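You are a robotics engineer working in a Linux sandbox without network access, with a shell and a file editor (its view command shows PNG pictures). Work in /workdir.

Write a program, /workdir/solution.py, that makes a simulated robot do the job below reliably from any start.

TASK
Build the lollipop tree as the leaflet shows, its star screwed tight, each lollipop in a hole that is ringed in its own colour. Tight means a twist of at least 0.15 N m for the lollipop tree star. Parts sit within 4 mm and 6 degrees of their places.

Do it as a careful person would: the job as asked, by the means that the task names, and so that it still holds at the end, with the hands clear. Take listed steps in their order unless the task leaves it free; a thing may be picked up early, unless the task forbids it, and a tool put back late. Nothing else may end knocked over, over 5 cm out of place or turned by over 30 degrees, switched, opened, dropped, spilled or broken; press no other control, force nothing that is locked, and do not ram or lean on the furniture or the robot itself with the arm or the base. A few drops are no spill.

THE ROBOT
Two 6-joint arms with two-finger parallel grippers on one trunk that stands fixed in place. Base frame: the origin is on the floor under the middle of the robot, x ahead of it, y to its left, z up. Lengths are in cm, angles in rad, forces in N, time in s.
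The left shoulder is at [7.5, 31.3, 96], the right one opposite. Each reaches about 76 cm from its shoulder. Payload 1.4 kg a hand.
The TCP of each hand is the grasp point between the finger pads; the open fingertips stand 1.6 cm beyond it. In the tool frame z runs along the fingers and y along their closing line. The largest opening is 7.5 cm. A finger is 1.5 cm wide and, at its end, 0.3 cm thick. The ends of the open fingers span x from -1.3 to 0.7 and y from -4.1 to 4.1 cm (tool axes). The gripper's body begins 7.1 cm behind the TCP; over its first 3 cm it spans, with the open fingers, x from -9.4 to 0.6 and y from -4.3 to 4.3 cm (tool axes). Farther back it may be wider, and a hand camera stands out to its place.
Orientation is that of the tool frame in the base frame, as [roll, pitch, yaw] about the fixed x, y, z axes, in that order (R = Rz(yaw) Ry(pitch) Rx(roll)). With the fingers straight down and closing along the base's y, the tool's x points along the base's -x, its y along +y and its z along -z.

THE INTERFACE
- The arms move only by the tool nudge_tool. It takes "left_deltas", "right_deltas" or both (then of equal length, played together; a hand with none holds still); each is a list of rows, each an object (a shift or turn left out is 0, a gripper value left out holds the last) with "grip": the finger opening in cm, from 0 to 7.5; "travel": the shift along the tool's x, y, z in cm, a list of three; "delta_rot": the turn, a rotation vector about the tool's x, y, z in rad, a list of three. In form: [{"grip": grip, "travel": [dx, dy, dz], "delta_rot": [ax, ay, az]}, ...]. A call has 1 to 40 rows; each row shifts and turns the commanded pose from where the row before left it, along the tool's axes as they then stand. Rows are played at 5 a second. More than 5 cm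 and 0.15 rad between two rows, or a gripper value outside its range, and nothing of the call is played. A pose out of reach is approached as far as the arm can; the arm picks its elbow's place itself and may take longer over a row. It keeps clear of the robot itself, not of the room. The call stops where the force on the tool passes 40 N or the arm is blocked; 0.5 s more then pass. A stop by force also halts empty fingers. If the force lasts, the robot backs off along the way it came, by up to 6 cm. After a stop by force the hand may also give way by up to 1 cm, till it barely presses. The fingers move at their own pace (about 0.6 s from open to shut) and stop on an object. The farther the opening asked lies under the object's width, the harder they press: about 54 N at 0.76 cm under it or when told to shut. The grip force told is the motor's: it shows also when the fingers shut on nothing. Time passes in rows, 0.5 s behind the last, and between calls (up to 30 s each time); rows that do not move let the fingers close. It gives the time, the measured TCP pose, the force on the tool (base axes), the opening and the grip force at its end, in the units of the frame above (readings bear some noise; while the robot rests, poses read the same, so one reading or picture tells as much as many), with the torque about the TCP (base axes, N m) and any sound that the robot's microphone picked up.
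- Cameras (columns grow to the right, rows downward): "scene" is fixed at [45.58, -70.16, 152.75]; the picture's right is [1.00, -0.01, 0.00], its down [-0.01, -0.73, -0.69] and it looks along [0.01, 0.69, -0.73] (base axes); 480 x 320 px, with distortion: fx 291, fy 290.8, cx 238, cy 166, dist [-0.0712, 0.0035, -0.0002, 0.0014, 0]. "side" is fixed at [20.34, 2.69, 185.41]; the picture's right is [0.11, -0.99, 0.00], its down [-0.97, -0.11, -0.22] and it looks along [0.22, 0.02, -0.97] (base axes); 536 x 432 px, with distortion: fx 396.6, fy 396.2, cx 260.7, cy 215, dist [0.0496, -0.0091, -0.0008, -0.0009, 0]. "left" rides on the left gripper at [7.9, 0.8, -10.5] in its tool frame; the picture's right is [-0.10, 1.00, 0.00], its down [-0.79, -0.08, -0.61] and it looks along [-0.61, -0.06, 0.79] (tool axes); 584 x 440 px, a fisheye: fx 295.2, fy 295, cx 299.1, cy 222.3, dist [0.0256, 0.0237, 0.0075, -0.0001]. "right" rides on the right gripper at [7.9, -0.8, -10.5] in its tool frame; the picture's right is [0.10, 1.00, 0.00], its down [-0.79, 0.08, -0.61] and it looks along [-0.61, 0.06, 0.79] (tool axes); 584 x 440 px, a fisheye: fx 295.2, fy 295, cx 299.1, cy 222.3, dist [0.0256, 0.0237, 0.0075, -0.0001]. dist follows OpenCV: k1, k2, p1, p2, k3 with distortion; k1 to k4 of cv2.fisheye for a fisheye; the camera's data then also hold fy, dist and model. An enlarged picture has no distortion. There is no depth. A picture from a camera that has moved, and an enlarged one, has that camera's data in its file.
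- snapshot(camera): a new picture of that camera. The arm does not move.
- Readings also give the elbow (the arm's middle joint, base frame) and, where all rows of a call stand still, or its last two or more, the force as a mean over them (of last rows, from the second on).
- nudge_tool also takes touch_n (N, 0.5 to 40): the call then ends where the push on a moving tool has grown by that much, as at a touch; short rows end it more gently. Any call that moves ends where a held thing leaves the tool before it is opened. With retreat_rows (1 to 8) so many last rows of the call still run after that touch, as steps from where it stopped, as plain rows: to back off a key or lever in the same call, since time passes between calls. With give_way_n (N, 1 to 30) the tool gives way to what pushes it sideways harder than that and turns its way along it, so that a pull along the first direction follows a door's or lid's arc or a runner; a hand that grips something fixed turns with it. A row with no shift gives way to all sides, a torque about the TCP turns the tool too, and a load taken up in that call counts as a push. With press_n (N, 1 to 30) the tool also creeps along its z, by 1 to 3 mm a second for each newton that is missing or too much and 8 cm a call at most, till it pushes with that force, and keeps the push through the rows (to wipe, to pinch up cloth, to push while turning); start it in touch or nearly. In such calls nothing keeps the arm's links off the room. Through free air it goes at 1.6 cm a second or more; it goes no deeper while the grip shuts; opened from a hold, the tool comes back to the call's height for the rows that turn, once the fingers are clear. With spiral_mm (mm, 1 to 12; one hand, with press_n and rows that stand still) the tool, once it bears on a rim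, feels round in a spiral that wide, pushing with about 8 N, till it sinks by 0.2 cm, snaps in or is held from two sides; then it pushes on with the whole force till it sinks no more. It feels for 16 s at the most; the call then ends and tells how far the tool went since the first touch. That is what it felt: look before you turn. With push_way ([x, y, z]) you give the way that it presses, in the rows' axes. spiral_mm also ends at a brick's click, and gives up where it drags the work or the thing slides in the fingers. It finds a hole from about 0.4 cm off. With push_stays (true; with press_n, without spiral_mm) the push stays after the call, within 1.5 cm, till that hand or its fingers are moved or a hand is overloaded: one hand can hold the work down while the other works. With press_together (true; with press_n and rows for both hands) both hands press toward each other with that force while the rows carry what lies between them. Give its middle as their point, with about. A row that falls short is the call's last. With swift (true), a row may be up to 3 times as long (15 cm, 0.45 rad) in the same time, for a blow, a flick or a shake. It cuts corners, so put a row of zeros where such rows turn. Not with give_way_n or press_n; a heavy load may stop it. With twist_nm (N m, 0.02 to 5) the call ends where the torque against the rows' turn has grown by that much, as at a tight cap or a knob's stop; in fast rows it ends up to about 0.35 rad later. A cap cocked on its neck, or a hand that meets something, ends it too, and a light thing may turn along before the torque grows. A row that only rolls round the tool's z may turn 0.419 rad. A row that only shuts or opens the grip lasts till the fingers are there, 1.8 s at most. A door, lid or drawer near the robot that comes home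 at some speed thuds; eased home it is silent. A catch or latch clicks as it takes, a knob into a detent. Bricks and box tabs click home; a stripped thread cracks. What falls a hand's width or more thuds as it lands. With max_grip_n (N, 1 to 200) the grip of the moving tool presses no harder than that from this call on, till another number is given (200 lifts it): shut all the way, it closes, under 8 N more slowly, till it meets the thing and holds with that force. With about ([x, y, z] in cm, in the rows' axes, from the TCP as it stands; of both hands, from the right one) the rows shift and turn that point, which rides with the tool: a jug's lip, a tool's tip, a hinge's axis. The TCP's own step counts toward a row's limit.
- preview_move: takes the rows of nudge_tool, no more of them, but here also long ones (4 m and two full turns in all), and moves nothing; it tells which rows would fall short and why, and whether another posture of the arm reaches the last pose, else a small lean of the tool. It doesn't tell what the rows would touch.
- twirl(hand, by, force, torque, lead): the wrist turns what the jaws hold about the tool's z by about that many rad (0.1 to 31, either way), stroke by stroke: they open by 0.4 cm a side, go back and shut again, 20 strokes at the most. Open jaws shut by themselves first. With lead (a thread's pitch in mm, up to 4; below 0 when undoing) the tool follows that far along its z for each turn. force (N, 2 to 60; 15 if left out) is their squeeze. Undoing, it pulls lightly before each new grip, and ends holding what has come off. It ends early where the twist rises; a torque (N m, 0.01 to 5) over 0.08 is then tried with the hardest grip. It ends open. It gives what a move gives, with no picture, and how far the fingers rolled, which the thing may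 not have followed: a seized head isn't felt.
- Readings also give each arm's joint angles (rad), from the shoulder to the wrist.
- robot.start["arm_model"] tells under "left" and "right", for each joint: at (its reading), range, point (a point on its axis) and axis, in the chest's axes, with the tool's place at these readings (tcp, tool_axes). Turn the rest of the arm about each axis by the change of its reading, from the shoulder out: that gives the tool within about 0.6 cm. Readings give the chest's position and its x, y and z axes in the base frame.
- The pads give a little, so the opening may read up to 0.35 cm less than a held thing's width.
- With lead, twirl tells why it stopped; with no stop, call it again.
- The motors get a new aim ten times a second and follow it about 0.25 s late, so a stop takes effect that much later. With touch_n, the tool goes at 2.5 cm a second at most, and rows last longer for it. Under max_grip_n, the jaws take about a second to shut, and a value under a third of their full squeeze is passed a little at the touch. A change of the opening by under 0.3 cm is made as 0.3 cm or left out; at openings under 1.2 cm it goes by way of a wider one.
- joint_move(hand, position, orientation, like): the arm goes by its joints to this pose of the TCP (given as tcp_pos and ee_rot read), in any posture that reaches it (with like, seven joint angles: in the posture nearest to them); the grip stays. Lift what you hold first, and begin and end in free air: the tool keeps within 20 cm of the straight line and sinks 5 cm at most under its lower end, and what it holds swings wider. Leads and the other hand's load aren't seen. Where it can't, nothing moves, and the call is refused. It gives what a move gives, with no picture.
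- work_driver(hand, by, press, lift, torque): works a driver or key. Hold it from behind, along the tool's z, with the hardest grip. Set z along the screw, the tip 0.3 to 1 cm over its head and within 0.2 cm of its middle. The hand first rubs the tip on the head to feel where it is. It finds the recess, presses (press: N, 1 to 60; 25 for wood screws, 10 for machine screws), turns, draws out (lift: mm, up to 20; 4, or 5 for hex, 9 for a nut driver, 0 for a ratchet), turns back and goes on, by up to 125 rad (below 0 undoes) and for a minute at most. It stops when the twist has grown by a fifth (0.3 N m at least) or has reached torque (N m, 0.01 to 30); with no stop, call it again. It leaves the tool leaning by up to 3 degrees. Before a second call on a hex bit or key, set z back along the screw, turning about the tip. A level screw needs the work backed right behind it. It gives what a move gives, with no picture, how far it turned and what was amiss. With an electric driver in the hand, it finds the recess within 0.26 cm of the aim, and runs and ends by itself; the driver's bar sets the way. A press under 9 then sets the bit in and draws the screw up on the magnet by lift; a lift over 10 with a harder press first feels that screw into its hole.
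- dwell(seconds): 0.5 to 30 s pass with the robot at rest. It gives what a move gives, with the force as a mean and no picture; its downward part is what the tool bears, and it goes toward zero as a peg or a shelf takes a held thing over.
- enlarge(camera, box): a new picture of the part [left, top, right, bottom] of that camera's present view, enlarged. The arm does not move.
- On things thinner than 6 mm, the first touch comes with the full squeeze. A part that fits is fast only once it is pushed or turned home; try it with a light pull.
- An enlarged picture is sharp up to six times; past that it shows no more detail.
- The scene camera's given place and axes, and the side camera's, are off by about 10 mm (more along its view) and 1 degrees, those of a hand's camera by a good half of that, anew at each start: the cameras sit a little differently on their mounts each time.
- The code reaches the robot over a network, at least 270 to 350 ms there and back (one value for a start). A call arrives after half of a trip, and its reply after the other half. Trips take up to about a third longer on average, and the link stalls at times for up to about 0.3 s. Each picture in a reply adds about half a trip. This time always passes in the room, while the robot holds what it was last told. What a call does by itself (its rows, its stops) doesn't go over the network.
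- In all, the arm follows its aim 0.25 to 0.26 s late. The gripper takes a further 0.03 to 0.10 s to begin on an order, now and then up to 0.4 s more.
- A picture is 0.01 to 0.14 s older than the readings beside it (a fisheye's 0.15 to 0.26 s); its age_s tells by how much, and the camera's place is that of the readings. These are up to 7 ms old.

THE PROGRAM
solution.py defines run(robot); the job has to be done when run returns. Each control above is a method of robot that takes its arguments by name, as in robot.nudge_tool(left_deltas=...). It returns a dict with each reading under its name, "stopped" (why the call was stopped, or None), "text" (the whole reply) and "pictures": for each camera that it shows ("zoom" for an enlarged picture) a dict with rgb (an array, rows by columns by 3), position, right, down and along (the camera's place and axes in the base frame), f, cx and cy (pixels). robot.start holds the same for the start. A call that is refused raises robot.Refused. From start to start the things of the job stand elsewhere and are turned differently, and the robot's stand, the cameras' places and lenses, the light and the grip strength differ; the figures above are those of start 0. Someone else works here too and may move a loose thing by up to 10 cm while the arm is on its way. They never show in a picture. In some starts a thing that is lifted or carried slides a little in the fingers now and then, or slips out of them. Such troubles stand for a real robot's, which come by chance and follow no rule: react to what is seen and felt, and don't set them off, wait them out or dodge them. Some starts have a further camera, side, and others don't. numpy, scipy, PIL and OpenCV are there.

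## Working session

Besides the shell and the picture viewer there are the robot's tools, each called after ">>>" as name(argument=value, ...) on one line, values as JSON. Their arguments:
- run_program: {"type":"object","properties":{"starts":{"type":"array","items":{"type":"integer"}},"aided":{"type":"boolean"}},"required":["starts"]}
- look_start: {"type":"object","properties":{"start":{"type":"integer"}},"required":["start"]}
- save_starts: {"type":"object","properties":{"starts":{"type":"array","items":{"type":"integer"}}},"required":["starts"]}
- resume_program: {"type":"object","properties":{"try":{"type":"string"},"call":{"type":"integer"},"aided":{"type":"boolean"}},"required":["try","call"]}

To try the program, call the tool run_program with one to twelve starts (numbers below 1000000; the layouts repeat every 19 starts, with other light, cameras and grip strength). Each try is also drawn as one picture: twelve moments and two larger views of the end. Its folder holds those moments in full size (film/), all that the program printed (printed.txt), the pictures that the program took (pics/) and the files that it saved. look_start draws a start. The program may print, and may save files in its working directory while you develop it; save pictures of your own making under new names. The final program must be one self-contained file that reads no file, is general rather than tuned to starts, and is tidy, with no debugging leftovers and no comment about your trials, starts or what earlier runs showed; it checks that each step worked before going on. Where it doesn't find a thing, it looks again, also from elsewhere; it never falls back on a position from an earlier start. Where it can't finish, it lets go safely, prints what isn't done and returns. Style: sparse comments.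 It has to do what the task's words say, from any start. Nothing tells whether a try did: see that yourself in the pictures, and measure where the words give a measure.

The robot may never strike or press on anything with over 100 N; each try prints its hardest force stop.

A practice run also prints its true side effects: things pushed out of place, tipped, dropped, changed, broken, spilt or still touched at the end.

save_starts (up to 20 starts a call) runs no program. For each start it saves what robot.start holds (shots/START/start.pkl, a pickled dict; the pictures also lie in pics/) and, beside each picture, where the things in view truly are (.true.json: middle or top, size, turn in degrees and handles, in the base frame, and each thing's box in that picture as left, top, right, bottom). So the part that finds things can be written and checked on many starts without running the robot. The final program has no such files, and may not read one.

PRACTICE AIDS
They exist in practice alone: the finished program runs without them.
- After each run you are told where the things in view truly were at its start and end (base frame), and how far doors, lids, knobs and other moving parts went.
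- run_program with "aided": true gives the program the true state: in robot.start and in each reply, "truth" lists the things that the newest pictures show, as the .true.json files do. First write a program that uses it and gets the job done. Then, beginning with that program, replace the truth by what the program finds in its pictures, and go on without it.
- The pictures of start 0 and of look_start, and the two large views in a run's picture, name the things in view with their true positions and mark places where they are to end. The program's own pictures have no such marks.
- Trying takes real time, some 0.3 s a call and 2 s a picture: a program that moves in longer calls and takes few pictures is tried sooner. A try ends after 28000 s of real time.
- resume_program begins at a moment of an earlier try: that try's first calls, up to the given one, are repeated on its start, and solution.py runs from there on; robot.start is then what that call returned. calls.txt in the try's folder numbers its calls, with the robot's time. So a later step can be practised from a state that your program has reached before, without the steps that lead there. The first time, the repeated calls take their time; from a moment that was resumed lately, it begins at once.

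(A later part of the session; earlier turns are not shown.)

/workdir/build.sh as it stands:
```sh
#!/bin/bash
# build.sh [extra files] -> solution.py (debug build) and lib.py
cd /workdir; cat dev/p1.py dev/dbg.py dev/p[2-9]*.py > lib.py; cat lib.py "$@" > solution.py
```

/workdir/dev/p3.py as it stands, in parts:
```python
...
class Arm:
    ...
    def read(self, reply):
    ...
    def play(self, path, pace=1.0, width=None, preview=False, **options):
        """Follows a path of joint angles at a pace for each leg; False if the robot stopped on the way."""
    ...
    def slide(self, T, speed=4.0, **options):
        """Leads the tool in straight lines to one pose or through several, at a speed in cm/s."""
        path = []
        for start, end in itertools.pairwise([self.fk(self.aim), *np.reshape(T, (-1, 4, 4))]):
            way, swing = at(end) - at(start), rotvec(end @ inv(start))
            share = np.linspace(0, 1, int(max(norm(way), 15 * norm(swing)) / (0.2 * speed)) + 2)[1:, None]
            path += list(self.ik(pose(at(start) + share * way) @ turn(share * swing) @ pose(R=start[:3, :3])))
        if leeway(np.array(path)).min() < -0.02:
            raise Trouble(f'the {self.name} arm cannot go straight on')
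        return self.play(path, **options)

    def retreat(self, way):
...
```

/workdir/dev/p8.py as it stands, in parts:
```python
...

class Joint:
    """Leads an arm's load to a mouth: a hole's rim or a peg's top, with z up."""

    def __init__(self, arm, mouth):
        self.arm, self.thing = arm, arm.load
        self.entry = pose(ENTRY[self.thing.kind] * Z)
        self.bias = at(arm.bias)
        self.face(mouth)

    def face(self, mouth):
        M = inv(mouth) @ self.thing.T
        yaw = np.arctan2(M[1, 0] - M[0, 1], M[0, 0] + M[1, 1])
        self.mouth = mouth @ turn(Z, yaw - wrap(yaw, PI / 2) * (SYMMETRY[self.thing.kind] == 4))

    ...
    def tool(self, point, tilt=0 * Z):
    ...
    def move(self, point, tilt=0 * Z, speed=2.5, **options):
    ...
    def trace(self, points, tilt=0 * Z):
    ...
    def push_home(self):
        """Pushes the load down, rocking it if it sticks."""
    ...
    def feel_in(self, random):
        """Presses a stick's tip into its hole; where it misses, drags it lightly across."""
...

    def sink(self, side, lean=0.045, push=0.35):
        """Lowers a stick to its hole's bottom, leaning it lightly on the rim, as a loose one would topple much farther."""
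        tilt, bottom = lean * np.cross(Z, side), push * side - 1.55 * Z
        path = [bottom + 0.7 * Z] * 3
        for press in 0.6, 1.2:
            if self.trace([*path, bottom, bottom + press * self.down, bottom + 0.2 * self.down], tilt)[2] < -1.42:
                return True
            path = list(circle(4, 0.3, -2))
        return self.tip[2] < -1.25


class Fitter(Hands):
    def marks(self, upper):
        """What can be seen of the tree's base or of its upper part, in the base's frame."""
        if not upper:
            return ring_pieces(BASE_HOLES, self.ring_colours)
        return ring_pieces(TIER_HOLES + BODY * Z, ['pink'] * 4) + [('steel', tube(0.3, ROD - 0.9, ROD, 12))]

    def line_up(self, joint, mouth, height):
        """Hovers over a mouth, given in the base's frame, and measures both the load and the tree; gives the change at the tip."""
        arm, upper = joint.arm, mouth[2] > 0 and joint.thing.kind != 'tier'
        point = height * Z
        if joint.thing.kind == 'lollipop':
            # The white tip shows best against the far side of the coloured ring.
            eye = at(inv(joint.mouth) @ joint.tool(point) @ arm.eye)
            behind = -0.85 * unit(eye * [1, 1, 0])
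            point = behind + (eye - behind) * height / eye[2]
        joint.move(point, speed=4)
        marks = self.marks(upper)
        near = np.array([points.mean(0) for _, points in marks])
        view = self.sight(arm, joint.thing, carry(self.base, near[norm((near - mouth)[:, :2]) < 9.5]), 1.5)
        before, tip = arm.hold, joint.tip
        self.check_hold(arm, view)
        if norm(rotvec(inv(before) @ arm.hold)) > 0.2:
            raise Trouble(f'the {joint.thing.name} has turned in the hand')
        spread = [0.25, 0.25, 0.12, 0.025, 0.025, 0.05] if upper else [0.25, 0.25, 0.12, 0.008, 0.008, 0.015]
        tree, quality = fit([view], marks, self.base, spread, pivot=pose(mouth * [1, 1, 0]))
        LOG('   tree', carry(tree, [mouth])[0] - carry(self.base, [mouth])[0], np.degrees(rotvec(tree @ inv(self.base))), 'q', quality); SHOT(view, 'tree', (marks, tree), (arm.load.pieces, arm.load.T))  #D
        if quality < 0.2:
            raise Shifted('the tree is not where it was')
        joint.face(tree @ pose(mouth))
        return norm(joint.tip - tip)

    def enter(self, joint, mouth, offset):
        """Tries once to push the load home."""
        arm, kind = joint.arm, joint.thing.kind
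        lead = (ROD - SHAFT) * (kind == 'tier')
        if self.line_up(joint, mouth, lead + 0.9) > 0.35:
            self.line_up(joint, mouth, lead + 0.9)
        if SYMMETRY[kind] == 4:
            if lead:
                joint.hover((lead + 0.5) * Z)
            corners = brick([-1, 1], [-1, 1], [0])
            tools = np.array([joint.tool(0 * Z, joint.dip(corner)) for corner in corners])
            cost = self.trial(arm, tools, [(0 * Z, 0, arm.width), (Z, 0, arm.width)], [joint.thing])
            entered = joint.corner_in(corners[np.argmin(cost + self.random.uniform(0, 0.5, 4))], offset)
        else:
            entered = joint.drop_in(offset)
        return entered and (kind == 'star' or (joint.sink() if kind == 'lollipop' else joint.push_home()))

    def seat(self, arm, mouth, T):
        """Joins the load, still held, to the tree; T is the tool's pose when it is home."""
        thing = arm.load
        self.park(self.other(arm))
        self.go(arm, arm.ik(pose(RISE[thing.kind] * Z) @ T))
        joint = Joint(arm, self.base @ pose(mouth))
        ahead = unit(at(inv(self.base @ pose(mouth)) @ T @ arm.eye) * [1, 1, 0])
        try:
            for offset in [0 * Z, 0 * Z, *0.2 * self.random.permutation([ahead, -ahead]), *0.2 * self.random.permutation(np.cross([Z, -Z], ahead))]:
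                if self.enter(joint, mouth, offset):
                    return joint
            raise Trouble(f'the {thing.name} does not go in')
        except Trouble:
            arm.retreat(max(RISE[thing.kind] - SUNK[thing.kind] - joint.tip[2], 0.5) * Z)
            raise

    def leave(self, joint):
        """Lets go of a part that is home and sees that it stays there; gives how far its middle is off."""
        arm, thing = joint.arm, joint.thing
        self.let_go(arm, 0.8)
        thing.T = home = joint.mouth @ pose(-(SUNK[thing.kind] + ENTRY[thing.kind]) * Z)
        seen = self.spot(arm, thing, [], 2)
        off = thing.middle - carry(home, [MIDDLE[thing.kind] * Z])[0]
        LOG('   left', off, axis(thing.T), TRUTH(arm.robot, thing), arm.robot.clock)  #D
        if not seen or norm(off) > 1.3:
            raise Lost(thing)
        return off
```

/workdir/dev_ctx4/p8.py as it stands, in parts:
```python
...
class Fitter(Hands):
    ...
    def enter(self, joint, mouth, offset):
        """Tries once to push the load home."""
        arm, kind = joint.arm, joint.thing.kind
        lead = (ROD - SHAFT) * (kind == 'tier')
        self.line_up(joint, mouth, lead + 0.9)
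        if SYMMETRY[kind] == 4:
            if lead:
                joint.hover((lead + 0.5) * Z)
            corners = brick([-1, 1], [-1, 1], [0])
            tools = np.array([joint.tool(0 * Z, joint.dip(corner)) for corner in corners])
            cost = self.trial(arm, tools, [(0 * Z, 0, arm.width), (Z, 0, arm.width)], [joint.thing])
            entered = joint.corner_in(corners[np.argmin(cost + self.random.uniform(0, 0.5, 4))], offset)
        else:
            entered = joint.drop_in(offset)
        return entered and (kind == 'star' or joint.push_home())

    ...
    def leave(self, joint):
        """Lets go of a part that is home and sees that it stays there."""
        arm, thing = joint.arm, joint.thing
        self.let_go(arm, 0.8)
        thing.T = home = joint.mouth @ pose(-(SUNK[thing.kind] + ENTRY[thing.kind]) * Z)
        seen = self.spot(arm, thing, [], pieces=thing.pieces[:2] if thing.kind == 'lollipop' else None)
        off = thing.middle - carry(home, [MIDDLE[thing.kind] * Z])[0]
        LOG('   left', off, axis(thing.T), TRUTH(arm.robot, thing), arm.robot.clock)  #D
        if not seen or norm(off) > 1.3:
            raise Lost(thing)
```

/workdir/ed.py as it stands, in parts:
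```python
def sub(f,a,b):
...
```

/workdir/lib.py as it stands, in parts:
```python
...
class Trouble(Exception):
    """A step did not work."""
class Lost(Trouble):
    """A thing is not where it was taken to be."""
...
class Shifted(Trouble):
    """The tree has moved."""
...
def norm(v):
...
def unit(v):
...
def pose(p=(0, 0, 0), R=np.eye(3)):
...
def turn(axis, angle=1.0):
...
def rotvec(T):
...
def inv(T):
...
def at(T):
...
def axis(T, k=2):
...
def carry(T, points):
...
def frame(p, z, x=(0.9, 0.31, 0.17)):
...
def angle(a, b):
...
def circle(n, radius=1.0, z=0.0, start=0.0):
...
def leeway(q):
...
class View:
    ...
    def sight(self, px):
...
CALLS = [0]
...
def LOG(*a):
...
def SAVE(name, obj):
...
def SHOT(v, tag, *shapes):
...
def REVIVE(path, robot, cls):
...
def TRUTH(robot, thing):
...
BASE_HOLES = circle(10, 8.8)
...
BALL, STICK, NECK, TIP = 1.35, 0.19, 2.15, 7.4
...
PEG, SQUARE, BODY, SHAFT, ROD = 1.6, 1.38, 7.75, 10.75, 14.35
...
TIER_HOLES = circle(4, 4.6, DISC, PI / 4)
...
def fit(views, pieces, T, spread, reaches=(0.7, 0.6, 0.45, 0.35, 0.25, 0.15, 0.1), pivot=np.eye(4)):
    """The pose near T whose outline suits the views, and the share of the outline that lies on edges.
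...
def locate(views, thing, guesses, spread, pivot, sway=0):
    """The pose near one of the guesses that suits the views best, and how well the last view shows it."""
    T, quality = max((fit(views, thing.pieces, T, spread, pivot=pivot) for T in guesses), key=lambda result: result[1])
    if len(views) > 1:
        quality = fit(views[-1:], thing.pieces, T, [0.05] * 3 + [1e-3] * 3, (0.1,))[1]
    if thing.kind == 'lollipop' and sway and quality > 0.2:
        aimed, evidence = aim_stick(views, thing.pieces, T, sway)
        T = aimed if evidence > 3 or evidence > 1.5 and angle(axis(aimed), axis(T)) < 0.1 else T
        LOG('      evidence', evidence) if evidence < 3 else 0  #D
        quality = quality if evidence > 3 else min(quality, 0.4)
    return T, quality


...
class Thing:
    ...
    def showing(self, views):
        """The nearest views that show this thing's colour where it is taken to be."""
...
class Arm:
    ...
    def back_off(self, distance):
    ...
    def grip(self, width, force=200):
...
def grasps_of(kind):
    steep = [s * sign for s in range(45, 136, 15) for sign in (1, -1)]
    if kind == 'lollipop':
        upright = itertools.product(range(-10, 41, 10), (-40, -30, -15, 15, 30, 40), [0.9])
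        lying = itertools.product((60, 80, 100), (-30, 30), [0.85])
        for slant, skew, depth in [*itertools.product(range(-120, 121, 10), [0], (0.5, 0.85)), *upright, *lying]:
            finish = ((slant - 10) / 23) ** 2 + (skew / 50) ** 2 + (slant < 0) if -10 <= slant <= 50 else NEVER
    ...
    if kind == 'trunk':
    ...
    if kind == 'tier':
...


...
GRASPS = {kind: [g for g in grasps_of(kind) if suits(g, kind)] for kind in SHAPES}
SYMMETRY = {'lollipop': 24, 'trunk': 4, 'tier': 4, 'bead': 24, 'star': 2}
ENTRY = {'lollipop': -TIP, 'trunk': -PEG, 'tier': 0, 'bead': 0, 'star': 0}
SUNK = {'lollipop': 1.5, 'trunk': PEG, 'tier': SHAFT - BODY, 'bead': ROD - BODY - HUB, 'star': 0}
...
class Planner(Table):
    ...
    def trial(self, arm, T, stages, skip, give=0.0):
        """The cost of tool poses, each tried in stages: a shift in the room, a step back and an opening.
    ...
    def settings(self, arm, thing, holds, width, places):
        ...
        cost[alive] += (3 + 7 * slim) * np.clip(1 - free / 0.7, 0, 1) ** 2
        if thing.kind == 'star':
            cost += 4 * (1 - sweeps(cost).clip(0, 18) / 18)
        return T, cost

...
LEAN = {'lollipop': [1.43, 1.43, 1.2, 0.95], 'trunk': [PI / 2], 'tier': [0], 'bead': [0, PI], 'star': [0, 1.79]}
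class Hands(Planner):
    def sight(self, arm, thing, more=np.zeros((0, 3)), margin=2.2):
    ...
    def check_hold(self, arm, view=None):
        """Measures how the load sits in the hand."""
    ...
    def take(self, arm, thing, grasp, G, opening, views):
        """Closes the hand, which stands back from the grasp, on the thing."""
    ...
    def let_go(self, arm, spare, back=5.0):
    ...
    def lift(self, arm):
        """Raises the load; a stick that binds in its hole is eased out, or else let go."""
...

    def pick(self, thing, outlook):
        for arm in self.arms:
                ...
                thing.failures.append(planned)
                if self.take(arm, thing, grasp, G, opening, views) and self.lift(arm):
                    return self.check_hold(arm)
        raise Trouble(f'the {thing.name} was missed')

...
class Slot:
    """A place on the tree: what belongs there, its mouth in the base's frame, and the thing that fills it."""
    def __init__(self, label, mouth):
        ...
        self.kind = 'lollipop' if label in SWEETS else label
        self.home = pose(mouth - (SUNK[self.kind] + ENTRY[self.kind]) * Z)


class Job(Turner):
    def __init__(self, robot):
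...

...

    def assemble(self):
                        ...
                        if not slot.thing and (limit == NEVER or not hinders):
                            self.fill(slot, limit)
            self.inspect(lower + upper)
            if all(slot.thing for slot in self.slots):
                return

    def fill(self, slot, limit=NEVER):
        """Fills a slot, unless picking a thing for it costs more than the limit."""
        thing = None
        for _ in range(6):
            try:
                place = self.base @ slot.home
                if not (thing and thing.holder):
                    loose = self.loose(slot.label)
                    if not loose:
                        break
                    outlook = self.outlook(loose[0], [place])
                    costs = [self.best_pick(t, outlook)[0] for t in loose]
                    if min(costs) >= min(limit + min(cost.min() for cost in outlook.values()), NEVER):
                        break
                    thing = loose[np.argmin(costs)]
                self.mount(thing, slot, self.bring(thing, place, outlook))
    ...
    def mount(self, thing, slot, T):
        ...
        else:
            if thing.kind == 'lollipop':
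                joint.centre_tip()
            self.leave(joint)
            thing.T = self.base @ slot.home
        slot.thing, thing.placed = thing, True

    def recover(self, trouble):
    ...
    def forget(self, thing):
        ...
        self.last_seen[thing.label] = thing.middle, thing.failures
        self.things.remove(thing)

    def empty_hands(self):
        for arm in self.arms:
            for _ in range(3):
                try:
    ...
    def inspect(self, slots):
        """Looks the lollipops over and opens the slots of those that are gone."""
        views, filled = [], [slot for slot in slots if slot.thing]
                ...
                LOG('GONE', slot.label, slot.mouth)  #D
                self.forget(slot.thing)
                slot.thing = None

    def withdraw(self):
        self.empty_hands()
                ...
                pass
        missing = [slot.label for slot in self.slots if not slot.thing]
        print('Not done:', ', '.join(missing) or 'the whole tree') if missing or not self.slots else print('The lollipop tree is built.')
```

```bash
cd /workdir && cp -r dev dev_ctx6 && cat > /tmp/ed1.py <<'EOF'
from ed import sub
# joint
sub('p8', '''class Joint:
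    """Leads''', '''def radial(mouth):
    """The frame of a mouth on the tree, with x pointing away from the trunk."""
    return pose(mouth) @ turn(Z, np.arctan2(mouth[1], mouth[0]))


class Joint:
    """Leads''')
sub('p8', '''        self.mouth = mouth @ turn(Z, yaw - wrap''', '''        self.hole, self.mouth = mouth, mouth @ turn(Z, yaw - wrap''')
s = open('dev/p8.py').read()
a, b = s.index('    def sink(self, side'), s.index('class Fitter')
s = s[:a] + '''    def sink(self):
        """Lowers a stick to its hole's bottom."""
        bottom, path = -SUNK['lollipop'] * Z, []
        for press in 0.6, 1.2:
            if self.trace([*path, bottom, bottom + press * self.down, bottom + 0.2 * self.down])[2] < -1.35:
                return True
            path = list(circle(4, 0.3, -2))
        return self.tip[2] < -1.2


''' + s[b:]
a, b = s.index('    def line_up('), s.index('    def enter(')
s = s[:a] + '''    def tree_view(self, arm, thing, mouth, upper):
        near = np.array([points.mean(0) for _, points in self.marks(upper)])
        return self.sight(arm, thing, carry(self.base, near[norm((near - mouth)[:, :2]) < 9.5]), 1.5)

    def tree_in(self, view, mouth, upper):
        """The tree's pose as a view shows it around a mouth, and how well."""
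        spread = [0.25, 0.25, 0.12, 0.025, 0.025, 0.05] if upper else [0.25, 0.25, 0.12, 0.008, 0.008, 0.015]
        attempt = lambda shift: fit([view], self.marks(upper), pose(shift) @ self.base, spread, pivot=pose(mouth * [1, 1, 0]))
        first = attempt(0 * Z)
        tree, quality = first if first[1] > 0.45 else max(first, *map(attempt, circle(6, 0.7)), key=lambda result: result[1])
        LOG('   tree', carry(tree, [mouth])[0] - carry(self.base, [mouth])[0], np.degrees(rotvec(tree @ inv(self.base))), 'q', quality)  #D
        return tree, quality

    def line_up(self, joint, mouth, height):
        """Hovers over a mouth, given in the base's frame, and measures both the load and the tree; gives the change at the tip."""
        arm, upper = joint.arm, mouth[2] > 0 and joint.thing.kind != 'tier'
        point = height * Z
        if joint.thing.kind == 'lollipop':
            # The white tip shows best against the far side of the coloured ring.
            eye = at(inv(joint.mouth) @ joint.tool(point) @ arm.eye)
            behind = -0.85 * unit(eye * [1, 1, 0])
            point = behind + (eye - behind) * height / eye[2]
        joint.move(point, speed=4)
        view = self.tree_view(arm, joint.thing, mouth, upper)
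        before, tip = arm.hold, joint.tip
        self.check_hold(arm, view)
        if norm(rotvec(inv(before) @ arm.hold)) > 0.2:
            raise Trouble(f'the {joint.thing.name} has turned in the hand')
        tree, quality = self.tree_in(view, mouth, upper)
        SHOT(view, 'tree', (self.marks(upper), tree), (arm.load.pieces, arm.load.T))  #D
        if quality < 0.2:
            raise Shifted('the tree is not where it was')
        joint.face(tree @ radial(mouth))
        return norm(joint.tip - tip)

''' + s[b:]
open('dev/p8.py', 'w').write(s)
sub('p8', '''        if SYMMETRY[kind] == 4:
            if lead:''', '''        if kind == 'lollipop':
            return joint.feel_in(self.random) and joint.sink()
        if SYMMETRY[kind] == 4:
            if lead:''')
sub('p8', '''(kind == 'star' or (joint.sink() if kind == 'lollipop' else joint.push_home()))''', '''(kind == 'star' or joint.push_home())''')
sub('p8', '''        joint = Joint(arm, self.base @ pose(mouth))''', '''        joint = Joint(arm, self.base @ radial(mouth))''')
sub('p8', '''sees that it stays there; gives how far its middle is off."""''', '''sees that it stays there."""''')
sub('p8', '''            raise Lost(thing)
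        return off
''', '''            raise Lost(thing)
''')
open('dev/p8b.py', 'w').write('''

# ---------------------------------------------------------------- the lollipops

LEANING, ASKEW = 0.075, 0.33


class Planter(Turner):
    """A loose stick tilts least when it leans toward or along the rim of the tree; between these ways it topples farther."""

    def release(self, joint, mouth):
        """Lets go of a lollipop so that it leans squarely in its hole, and measures how it stands."""
        arm, thing = joint.arm, joint.thing
        sides = circle(4) @ (inv(joint.mouth) @ joint.hole)[:3, :3].T
        tilts, spares = LEANING * np.cross(Z, sides), (1.6, 1.2, 0.8)
        tools = np.array([joint.tool(-SUNK['lollipop'] * Z, tilt) for tilt in tilts])
        cost = np.array([self.trial(arm, tools, [(0 * Z, back, arm.width + spare) for back in (0, 1.5, 3, 5)], [thing], 0.2) - spare for spare in spares])
        closing = unit(axis(inv(joint.mouth) @ arm.T, 1) * [1, 1, 0])
        cost += [0, 0.7, 0.4, 0.7] - 1.5 * np.abs(sides @ closing) + self.random.uniform(0, 0.2, 4)
        n, k = np.unravel_index(cost.argmin(), cost.shape)
        LOG('   upright', at(inv(joint.hole) @ thing.T), 'cost', cost[n])  #D
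        joint.trace([0.25 * sides[k] - SUNK['lollipop'] * Z + 0.2 * joint.down] * 2, tilts[k])
        LOG('   release', k, spares[n], 'closing', axis(inv(joint.hole) @ arm.T, 1), 'ball', at(inv(joint.hole) @ thing.T), 'axis', np.degrees(axis(inv(joint.hole) @ thing.T)[:2]))  #D
        self.let_go(arm, spares[n])
        if not self.measure_lean(thing, mouth, [self.tree_view(arm, thing, mouth, mouth[2] > 0)]):
            raise Lost(thing)

    def measure_lean(self, thing, mouth, views):
        """Corrects the pose of a lollipop that stands in a hole; False if the views don't show it there."""
        upper, balls = mouth[2] > 0, []
        for view in views:
            tree, quality = self.tree_in(view, mouth, upper)
            hole = (tree if quality > 0.2 else self.base) @ radial(mouth)
            guesses = hole @ pose(np.array([0 * Z, *circle(4, 0.7)]) + (TIP - 1.6 + 0.12 * upper) * Z)
            T, quality = locate([view], thing, guesses, [0.5, 0.5, 0.03] + [1e-3] * 3, np.eye(4))
            LOG('   ball', at(inv(hole) @ T), 'q', quality); SHOT(view, 'ball', (thing.pieces, T), (self.marks(upper), tree))  #D
            if quality > 0.35 and norm(at(inv(hole) @ T)[:2]) < 1.5:
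                balls.append(at(inv(hole) @ T))
        if balls:
            ball = np.median(balls, 0)
            thing.T = self.base @ radial(mouth) @ frame(ball, ball + 0.9 * Z)
            LOG('   LEAN', thing.name, ball, 'truth', TRUTH(self.arms[0].robot, thing), self.arms[0].robot.clock)  #D
        return bool(balls)

    def askew(self, thing, mouth):
        return np.abs(at(inv(self.base @ radial(mouth)) @ thing.T)[:2]).min() > ASKEW

    def set_again(self, thing, mouth):
        """Takes hold of a lollipop in its hole and lets it go anew."""
        leaning, thing.failures = thing.T, []
        self.pick(thing, dict.fromkeys(self.arms, np.array([g.finish for g in GRASPS['lollipop']])), lift=False)
        arm = thing.holder
        try:
            shift = pose(at(arm.T @ inv(arm.hold)) - at(leaning))
            thing.T = shift @ leaning
            arm.hold = inv(thing.T) @ arm.T
            joint = Joint(arm, shift @ self.base @ radial(mouth))
            joint.sink()
            self.release(joint, mouth)
        finally:
            if arm.load:
                self.let_go(arm, 0.8)
''')
sub('p7', '''    def pick(self, thing, outlook):''', '''    def pick(self, thing, outlook, lift=True):''')
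sub('p7', '''                if self.take(arm, thing, grasp, G, opening, views) and self.lift(arm):
                    return self.check_hold(arm)
''', '''                if self.take(arm, thing, grasp, G, opening, views) and (not lift or self.lift(arm)):
                    return lift and self.check_hold(arm)
''')
sub('p9', '''self.home = pose(mouth - (SUNK[self.kind] + ENTRY[self.kind]) * Z)''', '''self.home = radial(mouth) @ pose(-(SUNK[self.kind] + ENTRY[self.kind]) * Z)''')
sub('p9', 'class Job(Turner)', 'class Job(Planter)')
sub('p9', '''                            self.fill(slot, limit)
            self.inspect(lower + upper)
            if all(slot.thing for slot in self.slots):
                return
''', '''                            self.fill(slot, limit)
                            self.straighten(slot)
            self.inspect(lower + upper)
            if not self.undone():
                return
            for slot in lower + upper:
                self.straighten(slot)

    def undone(self):
        return [slot for slot in self.slots if not slot.thing or slot.kind == 'lollipop' and self.askew(slot.thing, slot.mouth)]

    def straighten(self, slot):
        for _ in range(4):
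            if slot.thing and self.askew(slot.thing, slot.mouth):
                try:
                    self.set_again(slot.thing, slot.mouth)
                except (Trouble, self.refused) as trouble:
                    self.recover(trouble)
                SAVE(f'at{CALLS[0]}', (self,))  #D
''')
sub('p9', '''        else:
            if thing.kind == 'lollipop':
                joint.centre_tip()
            self.leave(joint)
''', '''        elif thing.kind == 'lollipop':
            self.release(joint, slot.mouth)
        else:
            self.leave(joint)
''')
sub('p9', '''        self.things.remove(thing)
''', '''        self.things.remove(thing)
        for slot in self.slots:
            if slot.thing is thing:
                slot.thing = None
''')
sub('p9', '''        """Looks the lollipops over and opens the slots of those that are gone."""''', '''        """Looks the lollipops over: measures how they lean and opens the slots of those that are gone."""''')
sub('p9', '''                self.forget(slot.thing)
                slot.thing = None
''', '''                self.forget(slot.thing)
            else:
                self.measure_lean(slot.thing, slot.mouth, slot.thing.showing(views)[:3])
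''')
sub('p9', '''        missing = [slot.label for slot in self.slots if not slot.thing]
        print('Not done:', ', '.join(missing) or 'the whole tree') if missing or not self.slots else print('The lollipop tree is built.')
''', '''        faults = [f'{slot.label} ({"askew" if slot.thing else "missing"})' for slot in self.undone()] if self.slots else ['the whole tree']
        print('Not done: ' + ', '.join(faults) if faults else 'The lollipop tree is built.')
''')
sub('p2b', '''        T = aimed if evidence > 3 or evidence > 1.5 and angle(axis(aimed), axis(T)) < 0.1 else T
        LOG('      evidence', evidence) if evidence < 3 else 0  #D
        quality = quality if evidence > 3 else min(quality, 0.4)
''', '''        swing = angle(axis(aimed), axis(T))
        sure = evidence > (3 if swing < 0.3 else 4.5)
        T = aimed if sure or evidence > 1.5 and swing < 0.1 else T
        LOG('      evidence', evidence, np.degrees(swing))  #D
        quality = quality if sure else min(quality, 0.4)
''')
sub('p3', '''        if leeway(np.array(path)).min() < -0.02:
            raise Trouble(f'the {self.name} arm cannot go straight on')
        return self.play(path, **options)
''', '''        possible = [q for q in path if leeway(q) > -0.02]
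        LOG('   cut', len(possible), len(path)) if len(possible) < len(path) else 0  #D
        if len(path) - len(possible) > max(1, 1.5 / (0.2 * speed)):
            raise Trouble(f'the {self.name} arm cannot go straight on')
        return self.play(possible, **options)
''')
sub('p6', '''        if thing.kind == 'star':
            cost += 4''', '''        if slim:
            closing = unit(axis(inv(np.asarray(places))[:, None, None] @ T, 1)[..., :2])
            cost += 2 * closing.prod(-1) ** 2
        if thing.kind == 'star':
            cost += 4''')
EOF
python /tmp/ed1.py 2>&1 || (cd /workdir && PYTHONPATH=/workdir python /tmp/ed1.py); cat ed.py; grep -n "def play" -A6 dev/p3.py
```

```text
def sub(f,a,b):
    f=f'/workdir/dev/{f}.py';s=open(f).read();assert s.count(a)==1,(f,a,s.count(a));open(f,'w').write(s.replace(a,b))
101:    def play(self, path, pace=1.0, width=None, preview=False, **options):
102-        """Follows a path of joint angles at a pace for each leg; False if the robot stopped on the way."""
103-        steps = [s for a, b, p in zip([self.aim, *path], path, np.broadcast_to(pace, len(path))) for s in self.rows(a, b, p)]
104-        if width is not None and not self.load:
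105-            steps[0][1]['grip'] = float(width)
106-        for k in range(0, len(steps), 40):
107-            aims, rows = zip(*steps[k:k + 40])
```

```bash
cd /workdir && python - <<'EOF'
from ed import sub
sub('p3', "if width is not None and not self.load:", "if steps and width is not None and not self.load:")
EOF
cat > dev/e1.py <<'EOF'
def run(robot):
    t=REVIVE('/workdir/runs/033_start5/at187.pkl',robot,Job)
    lower=sorted(map(Slot,t.ring_colours,BASE_HOLES),key=lambda slot:-slot.mouth[0])
    upper = sorted([Slot('pink', hole + BODY * Z) for hole in TIER_HOLES], key=lambda slot: -slot.mouth[0])
    t.slots=lower[:3]+upper[:2]
    for slot in t.slots:
        t.fill(slot);t.straighten(slot)
        if slot is lower[0] or slot is upper[0]: t.set_again(slot.thing,slot.mouth)
    t.inspect(t.slots)
    t.withdraw()
EOF
./build.sh dev/e1.py && python -c "import solution" && echo ok
```

```text
ok
```

>>> resume_program(try="033_start5", call=187, aided=true)

```text
start 5: the program crashed; ended at 318 s after 0 calls; force stops 0; side effects: none; picture: runs/042_start5/film.png
truly, at the start (base frame, cm): lollipop tree trunk middle [65.4, 37.8, 75.5], turned -87.0 degrees; lollipop tree upper tier middle [32.7, 43.0, 76.4], turned 37.0 degrees; lollipop tree bead middle [33.0, -11.0, 76.2], turned -90.0 degrees; red ball lollipop middle [51.4, 43.4, 79.3], turned -90.0 degrees; orange ball lollipop middle [47.0, -32.6, 76.2], turned -90.0 degrees; green ball lollipop middle [31.0, -31.3, 76.2], turned -1.0 degrees; blue ball lollipop middle [37.1, 30.9, 76.2], turned 76.0 degrees; purple ball lollipop middle [52.2, -31.6, 76.2], turned 85.0 degrees; red ball lollipop middle [63.8, 26.7, 75.3], turned 144.0 degrees; orange ball lollipop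 middle [44.4, 31.4, 79.3], turned -90.0 degrees; green ball lollipop middle [39.6, -31.6, 76.2], turned 136.0 degrees; blue ball lollipop middle [45.8, 43.5, 76.2], turned -140.0 degrees; purple ball lollipop middle [57.5, 25.7, 75.3], turned 98.0 degrees; pink ball lollipop middle [44.6, -11.5, 79.3], turned -90.0 degrees; pink ball lollipop middle [47.8, 48.9, 75.3], turned 169.0 degrees; pink ball lollipop middle [51.4, -11.4, 79.3], turned -90.0 degrees
truly, at the end (base frame, cm): lollipop tree trunk middle [43.5, 7.0, 83.6], turned -90.0 degrees; lollipop tree upper tier middle [43.5, 7.0, 86.5], turned 0.0 degrees; lollipop tree bead middle [33.0, -11.0, 76.2], turned -90.0 degrees; red ball lollipop middle [51.4, 43.4, 79.3], turned -90.0 degrees; orange ball lollipop middle [47.0, -32.6, 76.2], turned -90.0 degrees; green ball lollipop middle [31.0, -31.3, 76.2], turned -1.0 degrees; blue ball lollipop middle [37.1, 30.9, 76.2], turned 76.0 degrees; purple ball lollipop middle [52.2, -31.6, 76.2], turned 85.0 degrees; red ball lollipop middle [63.8, 26.7, 75.3], turned 145.0 degrees; orange ball lollipop middle [44.4, 31.4, 79.3], turned -90.0 degrees; green ball lollipop middle [39.6, -31.6, 76.2], turned 136.0 degrees; blue ball lollipop middle [45.8, 43.5, 76.2], turned -140.0 degrees; purple ball lollipop middle [57.5, 25.7, 75.3], turned 98.0 degrees; pink ball lollipop middle [44.6, -11.5, 79.3], turned -90.0 degrees; pink ball lollipop middle [47.8, 48.9, 75.3], turned 169.0 degrees; pink ball lollipop middle [51.4, -11.4, 79.3], turned -90.0 degrees
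Traceback (most recent call last):
  File "solution.py", line 2464, in run
    t=REVIVE('/workdir/runs/033_start5/at187.pkl',robot,Job)
  File "solution.py", line 295, in REVIVE
    robot = Spy(robot); t, *rest = LOAD(path, robot); t.__class__ = cls
                                   ~~~~^^^^^^^^^^^^^
  File "solution.py", line 269, in LOAD
    return u.load()
           ~~~~~~^^
  File "solution.py", line 263, in persistent_load
    return self.robot if k == 'robot' else {} if k == 'cache' else _G[k[6:]]
                                                                   ~~^^^^^^^
KeyError: 'Lab'
```

```bash
cd /workdir && sed -i "s/_G\[k\[6:\]\]/_G.get(k[6:], _G['Job'])/" dev/dbg.py && ./build.sh dev/e1.py
```

```text
(no output)
```

>>> resume_program(try="033_start5", call=187, aided=true)

```text
start 5: the program ran to its end; ended at 806 s after 285 calls; force stops 0; side effects: none; picture: runs/043_start5/film.png
truly, at the start (base frame, cm): lollipop tree trunk middle [65.4, 37.8, 75.5], turned -87.0 degrees; lollipop tree upper tier middle [32.7, 43.0, 76.4], turned 37.0 degrees; lollipop tree bead middle [33.0, -11.0, 76.2], turned -90.0 degrees; red ball lollipop middle [51.4, 43.4, 79.3], turned -90.0 degrees; orange ball lollipop middle [47.0, -32.6, 76.2], turned -90.0 degrees; green ball lollipop middle [31.0, -31.3, 76.2], turned -1.0 degrees; blue ball lollipop middle [37.1, 30.9, 76.2], turned 76.0 degrees; purple ball lollipop middle [52.2, -31.6, 76.2], turned 85.0 degrees; red ball lollipop middle [63.8, 26.7, 75.3], turned 144.0 degrees; orange ball lollipop middle [44.4, 31.4, 79.3], turned -90.0 degrees; green ball lollipop middle [39.6, -31.6, 76.2], turned 136.0 degrees; blue ball lollipop middle [45.8, 43.5, 76.2], turned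 -140.0 degrees; purple ball lollipop middle [57.5, 25.7, 75.3], turned 98.0 degrees; pink ball lollipop middle [44.6, -11.5, 79.3], turned -90.0 degrees; pink ball lollipop middle [47.8, 48.9, 75.3], turned 169.0 degrees; pink ball lollipop middle [51.4, -11.4, 79.3], turned -90.0 degrees
truly, at the end (base frame, cm): lollipop tree trunk middle [43.5, 7.0, 83.6], turned -89.0 degrees; lollipop tree upper tier middle [43.5, 7.0, 86.5], turned 0.0 degrees; lollipop tree bead middle [33.0, -11.0, 76.2], turned -90.0 degrees; red ball lollipop middle [52.0, 7.3, 80.0], turned -177.0 degrees; orange ball lollipop middle [47.0, -32.6, 76.2], turned -90.0 degrees; green ball lollipop middle [31.0, -31.3, 76.2], turned -1.0 degrees; blue ball lollipop middle [37.0, 30.9, 76.2], turned 76.0 degrees; purple ball lollipop middle [50.2, 12.3, 80.0], turned 20.0 degrees; red ball lollipop middle [63.8, 26.7, 75.3], turned 145.0 degrees; orange ball lollipop middle [50.8, 2.0, 80.0], turned 104.0 degrees; green ball lollipop middle [39.6, -31.6, 76.2], turned 136.0 degrees; blue ball lollipop middle [45.7, 43.5, 76.2], turned -140.0 degrees; purple ball lollipop middle [57.5, 25.7, 75.3], turned 98.0 degrees; pink ball lollipop middle [46.7, 10.8, 89.7], turned -67.0 degrees; pink ball lollipop middle [47.8, 48.9, 75.3], turned 169.0 degrees; pink ball lollipop middle [51.3, -11.3, 79.3], turned -90.0 degrees
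Not done: red (askew), pink (askew)
```

```bash
cd /workdir; grep -E "pick|release|upright|LEAN|ball|TROUBLE|FILLED|OPEN|cut|GONE" runs/043_start5/log.txt | cut -c1-190
```

```text
0 pick red lollipop 2.67 left ball [48.64 45.54 83.13] axis in tool [-0.13 -0.64 -0.75] 4.22 0
8    take left ball off [ 0.02 -0.04 -0.07] [-0.11  0.23 -0.1 ]
24    upright [0.02 0.18 5.82] cost [998.28  -1.95  -1.16  -1.51]
25    release 1 1.6 closing [ 0.17  0.7  -0.7 ] ball [0.04 0.71 5.78] axis [-0.1   4.33]
28    ball [-0.02  0.5   5.8 ] q 0.87
28    LEAN red lollipop [-0.02  0.5   5.8 ] truth ([52.3, 7.3, 80.0], 5, -177.0) 365.7
28 FILLED red [8.8 0.  0. ] 365.7
28 pick red lollipop 1.64 left ball [51.5   9.9  83.85] axis in tool [-0.17 -0.26 -0.95] 4.22 365.7
37    take left ball off [-0.05  0.08 -0.1 ] [ 0.38 -0.19  0.1 ]
39    upright [-0.08  0.03  5.81] cost [-1.16 -2.1  -0.95 -2.09]
40    release 1 1.6 closing [-0.05  0.94 -0.34] ball [-0.09  0.57  5.74] axis [-0.51  4.44]
43    ball [-0.48  0.56  5.8 ] q 0.48
43    LEAN red lollipop [-0.48  0.56  5.8 ] truth ([52.0, 7.3, 80.0], 7, -177.0) 387.3
43 pick purple lollipop 13.44 right stick [ 56.4  -29.3   77.16] axis in tool [-0.87  0.    0.5 ] 1.18 387.3
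59 hand over purple lollipop to left ball axis in tool [-0.   -0.26 -0.97] [37.   23.09 87.77] 412.6
71    take left ball off [-0.1  -0.12  0.02] [ 0.1  -0.01 -0.18]
97 hand over purple lollipop to left ball axis in tool [-0.   -0.26 -0.97] [ 50.69 -13.21  87.95] 489.4
111    take left ball off [-0.04  0.04 -0.1 ] [-0.07 -0.21 -0.09]
129    upright [-0.08  0.12  5.84] cost [-1.68 -2.09 -1.18 -0.59]
130    release 1 1.6 closing [ 0.38  0.87 -0.32] ball [-0.11  0.68  5.79] axis [-0.25  4.21]
133    ball [-0.24  0.58  5.8 ] q 0.91
133    LEAN purple lollipop [-0.24  0.58  5.8 ] truth ([50.3, 12.4, 80.0], 6, 20.0) 547.5
133 FILLED purple [7.12 5.17 0.  ] 547.5
133 pick orange lollipop 11.59 right ball [42.23 33.15 83.23] axis in tool [-0.75  0.5  -0.43] 4.22 547.5
145    take right ball off [ 0.04  0.05 -0.07] [-0.28 -0.14 -0.04]
174 hand over orange lollipop to right ball axis in tool [-0.    0.64 -0.77] [35.61 31.14 85.5 ] 614.6
185    take right ball off [-0.06  0.03 -0.05] [-0.21 -0.44 -0.36]
205    upright [ 0.1  -0.19  5.9 ] cost [-1.75 -2.26 -1.13 -2.19]
206    release 1 1.6 closing [-0.1   0.8   0.59] ball [0.04 0.41 5.9 ] axis [1.13 5.05]
209    ball [0.11 0.68 5.8 ] q 0.91
209    LEAN orange lollipop [0.11 0.68 5.8 ] truth ([50.8, 2.0, 80.0], 5, 104.0) 675.2
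209 FILLED orange [ 7.12 -5.17  0.  ] 675.2
209 pick pink lollipop 1.85 left ball [44.89 -9.45 83.3 ] axis in tool [-0.15 -0.5  -0.85] 4.22 675.2
219    take left ball off [ 0.06  0.1  -0.  ] [-0.21  0.    0.04]
229    upright [0.04 0.21 5.91] cost [-1.56 -2.22 -1.11 -2.32]
230    release 3 1.6 closing [ 0.01  0.89 -0.46] ball [ 0.07 -0.42  5.91] axis [ 0.33 -4.23]
233    ball [ 0.32 -0.66  5.92] q 0.91
233    LEAN pink lollipop [ 0.32 -0.66  5.92] truth ([47.1, 10.2, 89.7], 7, -67.0) 714.8
233 FILLED pink [3.25 3.25 9.6 ] 714.8
233 pick pink lollipop 1.39 left ball [46.55 12.17 93.57] axis in tool [-0.34  0.   -0.94] 4.22 714.8
240    take left ball off [-0.07  0.02 -0.15] [-0.   -0.46 -0.03]
242    upright [ 0.24 -0.15  5.69] cost [-2.88 -1.19 -2.3  -1.3 ]
243    release 0 1.6 closing [ 0.94  0.34 -0.07] ball [ 0.59 -0.09  5.74] axis [4.01 0.24]
246    ball [0.67 0.81 5.92] q 0.89
246    LEAN pink lollipop [0.67 0.81 5.92] truth ([46.7, 10.7, 89.7], 9, -68.0) 735.5
246 pick pink lollipop 1.85 right ball [ 44.81 -15.66  83.21] axis in tool [-0.15  0.5  -0.85] 4.22 735.5
259    take right ball off [0.15 0.07 0.07] [0.15 0.15 0.16]
271    upright [0.02 0.12 5.94] cost [-1.4  -2.2  -1.16 -2.3 ]
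272    release 3 1.6 closing [0.01 0.83 0.55] ball [-0.14 -0.49  5.8 ] axis [-0.36 -4.46]
275    ball [-0.09 -0.57  5.92] q 0.91
275    LEAN pink lollipop [-0.09 -0.57  5.92] truth ([46.7, 10.8, 89.7], 9, -67.0) 778.5
275 FILLED pink [ 3.25 -3.25  9.6 ] 778.5
283    ball [-0.57  0.57  5.8 ] q 0.75
283    ball [-0.64  0.57  5.8 ] q 0.43
283    LEAN red lollipop [-0.6   0.57  5.8 ] truth ([52.0, 7.3, 80.0], 7, -177.0) 791.9
283    ball [-0.31  0.7   5.8 ] q 0.76
283    ball [-0.34  0.64  5.8 ] q 0.63
283    LEAN purple lollipop [-0.32  0.67  5.8 ] truth ([50.2, 12.3, 80.0], 6, 20.0) 791.9
283    ball [0.04 0.54 5.8 ] q 0.89
283    ball [0.02 0.53 5.8 ] q 0.42
283    LEAN orange lollipop [0.03 0.54 5.8 ] truth ([50.8, 2.0, 80.0], 5, 104.0) 791.9
283    ball [0.71 0.72 5.92] q 0.84
283    ball [0.65 0.63 5.92] q 0.8
283    LEAN pink lollipop [0.68 0.67 5.92] truth ([46.7, 10.8, 89.7], 9, -67.0) 791.9
283    ball [-0.07 -0.61  5.92] q 0.92
283    ball [-0.05 -0.57  5.92] q 0.89
283    LEAN pink lollipop [-0.06 -0.59  5.92] truth ([46.7, 10.8, 89.7], 9, -67.0) 791.9
```

```bash
cd /workdir
cat > dev/e1.py <<'EOF'
class Lab(Job):
    def peek(self,arm,thing,mouth,tag):
        upper=mouth[2]>0;view=self.tree_view(arm,thing,mouth,upper)
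        tree,q=self.tree_in(view,mouth,upper);hole=tree@radial(mouth)
        guesses = hole @ pose(np.array([0 * Z, *circle(4, 0.7)]) + (TIP - 1.6 + 0.12 * upper) * Z)
        T, quality = locate([view], thing, guesses, [0.5, 0.5, 0.03] + [1e-3] * 3, np.eye(4))
        tilt=np.degrees(axis(inv(self.base@radial(mouth))@hole)[:2])
        LOG(tag,at(inv(hole)@T)[:2],'q',quality,q,'tilt',tilt);SHOT(view,'ball',(thing.pieces,T),(self.marks(upper),tree))
        return hole,T
    def cycle(self,slot,n):
        thing,mouth=slot.thing,slot.mouth;thing.failures=[]
        self.pick(thing, dict.fromkeys(self.arms, np.array([g.finish for g in GRASPS['lollipop']])), lift=False)
        arm=thing.holder
        try:
            hole,T=self.peek(arm,thing,mouth,'TAKEN')
            thing.T=frame(at(T),at(T)-at(hole)+.9*axis(hole));arm.hold=inv(thing.T)@arm.T
            joint=Joint(arm,hole);depth=-joint.tip[2]
            sides = circle(4) @ (inv(joint.mouth) @ joint.hole)[:3, :3].T
            closing = unit(axis(inv(joint.mouth) @ arm.T, 1) * [1, 1, 0])
            along,lean,push,press,soft=n%2,[.075,.105][n//2%2],[.2,.0][n//4%2],self.random.choice([.15,-.08]),self.random.integers(2)
            k=np.argmax(np.abs(sides@closing)*(2*along-1)+self.random.uniform(0,.01,4))
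            joint.trace([(.1-depth)*Z]*2)
            joint.trace([(push-.06)*sides[k]-depth*Z+press*joint.down]*2,lean*np.cross(Z,sides[k]))
            if soft: arm.grip(0,6)
            LOG('VAR',k,along,lean,push,press,soft,'closing',axis(inv(hole)@arm.T,1),'ball',at(inv(hole)@thing.T),'axis',np.degrees(axis(inv(hole)@thing.T)[:2]))
            self.peek(arm,thing,mouth,'GRIP')
            arm.load=thing.holder=None
            arm.grip(arm.width+1.6)
            self.peek(arm,thing,mouth,'OPEN')
            arm.back_off(5)
            self.measure_lean(thing,mouth,[self.tree_view(arm,thing,mouth,mouth[2]>0)])
        finally:
            if arm.load: self.let_go(arm,.8)
def run(robot):
    first=robot.start['clock']<500
    t=REVIVE('/workdir/runs/043_start5/at%d.pkl'%(28 if first else 275),robot,Lab)
    slot=t.slots[0 if first else 4]
    for n in range(32):
        try: t.cycle(slot,n)
        except Trouble as e: LOG('TROUBLE',e)
EOF
./build.sh dev/e1.py; ls runs/043_start5/*.pkl; sed -n '186,189p;214,217p' runs/043_start5/calls.txt | cut -c1-100; wc -l runs/043_start5/calls.txt
```

```text
runs/043_start5/at133.pkl
runs/043_start5/at209.pkl
runs/043_start5/at233.pkl
runs/043_start5/at275.pkl
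runs/043_start5/at28.pkl
186 317.0 s nudge_tool
187 317.4 s enlarge
188 322.1 s preview_move
189 327.5 s nudge_tool
214 365.7 s nudge_tool
215 366.1 s enlarge
216 367.4 s preview_move
217 369.5 s nudge_tool
472 runs/043_start5/calls.txt
```

>>> resume_program(try="043_start5", call=215, aided=true)

```text
start 5: the program ran to its end; ended at 528 s after 144 calls; force stops 0; side effects: none; picture: runs/044_start5/film.png
truly, at the start (base frame, cm): lollipop tree trunk middle [65.4, 37.8, 75.5], turned -87.0 degrees; lollipop tree upper tier middle [32.7, 43.0, 76.4], turned 37.0 degrees; lollipop tree bead middle [33.0, -11.0, 76.2], turned -90.0 degrees; red ball lollipop middle [51.4, 43.4, 79.3], turned -90.0 degrees; orange ball lollipop middle [47.0, -32.6, 76.2], turned -90.0 degrees; green ball lollipop middle [31.0, -31.3, 76.2], turned -1.0 degrees; blue ball lollipop middle [37.1, 30.9, 76.2], turned 76.0 degrees; purple ball lollipop middle [52.2, -31.6, 76.2], turned 85.0 degrees; red ball lollipop middle [63.8, 26.7, 75.3], turned 144.0 degrees; orange ball lollipop middle [44.4, 31.4, 79.3], turned -90.0 degrees; green ball lollipop middle [39.6, -31.6, 76.2], turned 136.0 degrees; blue ball lollipop middle [45.8, 43.5, 76.2], turned -140.0 degrees; purple ball lollipop middle [57.5, 25.7, 75.3], turned 98.0 degrees; pink ball lollipop middle [44.6, -11.5, 79.3], turned -90.0 degrees; pink ball lollipop middle [47.8, 48.9, 75.3], turned 169.0 degrees; pink ball lollipop middle [51.4, -11.4, 79.3], turned -90.0 degrees
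truly, at the end (base frame, cm): lollipop tree trunk middle [43.5, 7.0, 83.6], turned -89.0 degrees; lollipop tree upper tier middle [43.5, 7.0, 86.5], turned 4.0 degrees; lollipop tree bead middle [33.0, -11.0, 76.2], turned -90.0 degrees; red ball lollipop middle [52.0, 7.0, 80.0], turned -174.0 degrees; orange ball lollipop middle [47.0, -32.6, 76.2], turned -90.0 degrees; green ball lollipop middle [31.0, -31.3, 76.2], turned -1.0 degrees; blue ball lollipop middle [37.1, 30.9, 76.2], turned 76.0 degrees; purple ball lollipop middle [52.2, -31.6, 76.2], turned 85.0 degrees; red ball lollipop middle [63.8, 26.7, 75.3], turned 145.0 degrees; orange ball lollipop middle [44.4, 31.4, 79.3], turned -90.0 degrees; green ball lollipop middle [39.6, -31.6, 76.2], turned 136.0 degrees; blue ball lollipop middle [45.8, 43.5, 76.2], turned -140.0 degrees; purple ball lollipop middle [57.5, 25.7, 75.3], turned 98.0 degrees; pink ball lollipop middle [44.6, -11.5, 79.3], turned -90.0 degrees; pink ball lollipop middle [47.8, 48.9, 75.3], turned 169.0 degrees; pink ball lollipop middle [51.4, -11.4, 79.3], turned -90.0 degrees
```

>>> resume_program(try="043_start5", call=462, aided=true)

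```text
start 5: the program ran to its end; ended at 1584 s after 623 calls; force stops 0; side effects: none; picture: runs/045_start5/film.png
truly, at the start (base frame, cm): lollipop tree trunk middle [65.4, 37.8, 75.5], turned -87.0 degrees; lollipop tree upper tier middle [32.7, 43.0, 76.4], turned 37.0 degrees; lollipop tree bead middle [33.0, -11.0, 76.2], turned -90.0 degrees; red ball lollipop middle [51.4, 43.4, 79.3], turned -90.0 degrees; orange ball lollipop middle [47.0, -32.6, 76.2], turned -90.0 degrees; green ball lollipop middle [31.0, -31.3, 76.2], turned -1.0 degrees; blue ball lollipop middle [37.1, 30.9, 76.2], turned 76.0 degrees; purple ball lollipop middle [52.2, -31.6, 76.2], turned 85.0 degrees; red ball lollipop middle [63.8, 26.7, 75.3], turned 144.0 degrees; orange ball lollipop middle [44.4, 31.4, 79.3], turned -90.0 degrees; green ball lollipop middle [39.6, -31.6, 76.2], turned 136.0 degrees; blue ball lollipop middle [45.8, 43.5, 76.2], turned -140.0 degrees; purple ball lollipop middle [57.5, 25.7, 75.3], turned 98.0 degrees; pink ball lollipop middle [44.6, -11.5, 79.3], turned -90.0 degrees; pink ball lollipop middle [47.8, 48.9, 75.3], turned 169.0 degrees; pink ball lollipop middle [51.4, -11.4, 79.3], turned -90.0 degrees
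truly, at the end (base frame, cm): lollipop tree trunk middle [43.5, 7.0, 83.6], turned -92.0 degrees; lollipop tree upper tier middle [43.5, 7.0, 86.5], turned -6.0 degrees; lollipop tree bead middle [33.0, -11.0, 76.2], turned -90.0 degrees; red ball lollipop middle [52.0, 7.3, 80.0], turned -176.0 degrees; orange ball lollipop middle [47.0, -32.6, 76.2], turned -90.0 degrees; green ball lollipop middle [31.0, -31.3, 76.2], turned -1.0 degrees; blue ball lollipop middle [37.0, 30.9, 76.2], turned 76.0 degrees; purple ball lollipop middle [50.0, 12.3, 80.0], turned 14.0 degrees; red ball lollipop middle [63.8, 26.7, 75.3], turned 145.0 degrees; orange ball lollipop middle [53.6, 1.5, 76.8], turned 92.0 degrees; green ball lollipop middle [39.6, -31.6, 76.2], turned 136.0 degrees; blue ball lollipop middle [45.7, 43.5, 76.2], turned -140.0 degrees; purple ball lollipop middle [57.5, 25.7, 75.3], turned 98.0 degrees; pink ball lollipop middle [46.5, 9.9, 89.7], turned -74.0 degrees; pink ball lollipop middle [47.8, 48.9, 75.3], turned 169.0 degrees; pink ball lollipop middle [51.3, -11.3, 79.3], turned -90.0 degrees
```

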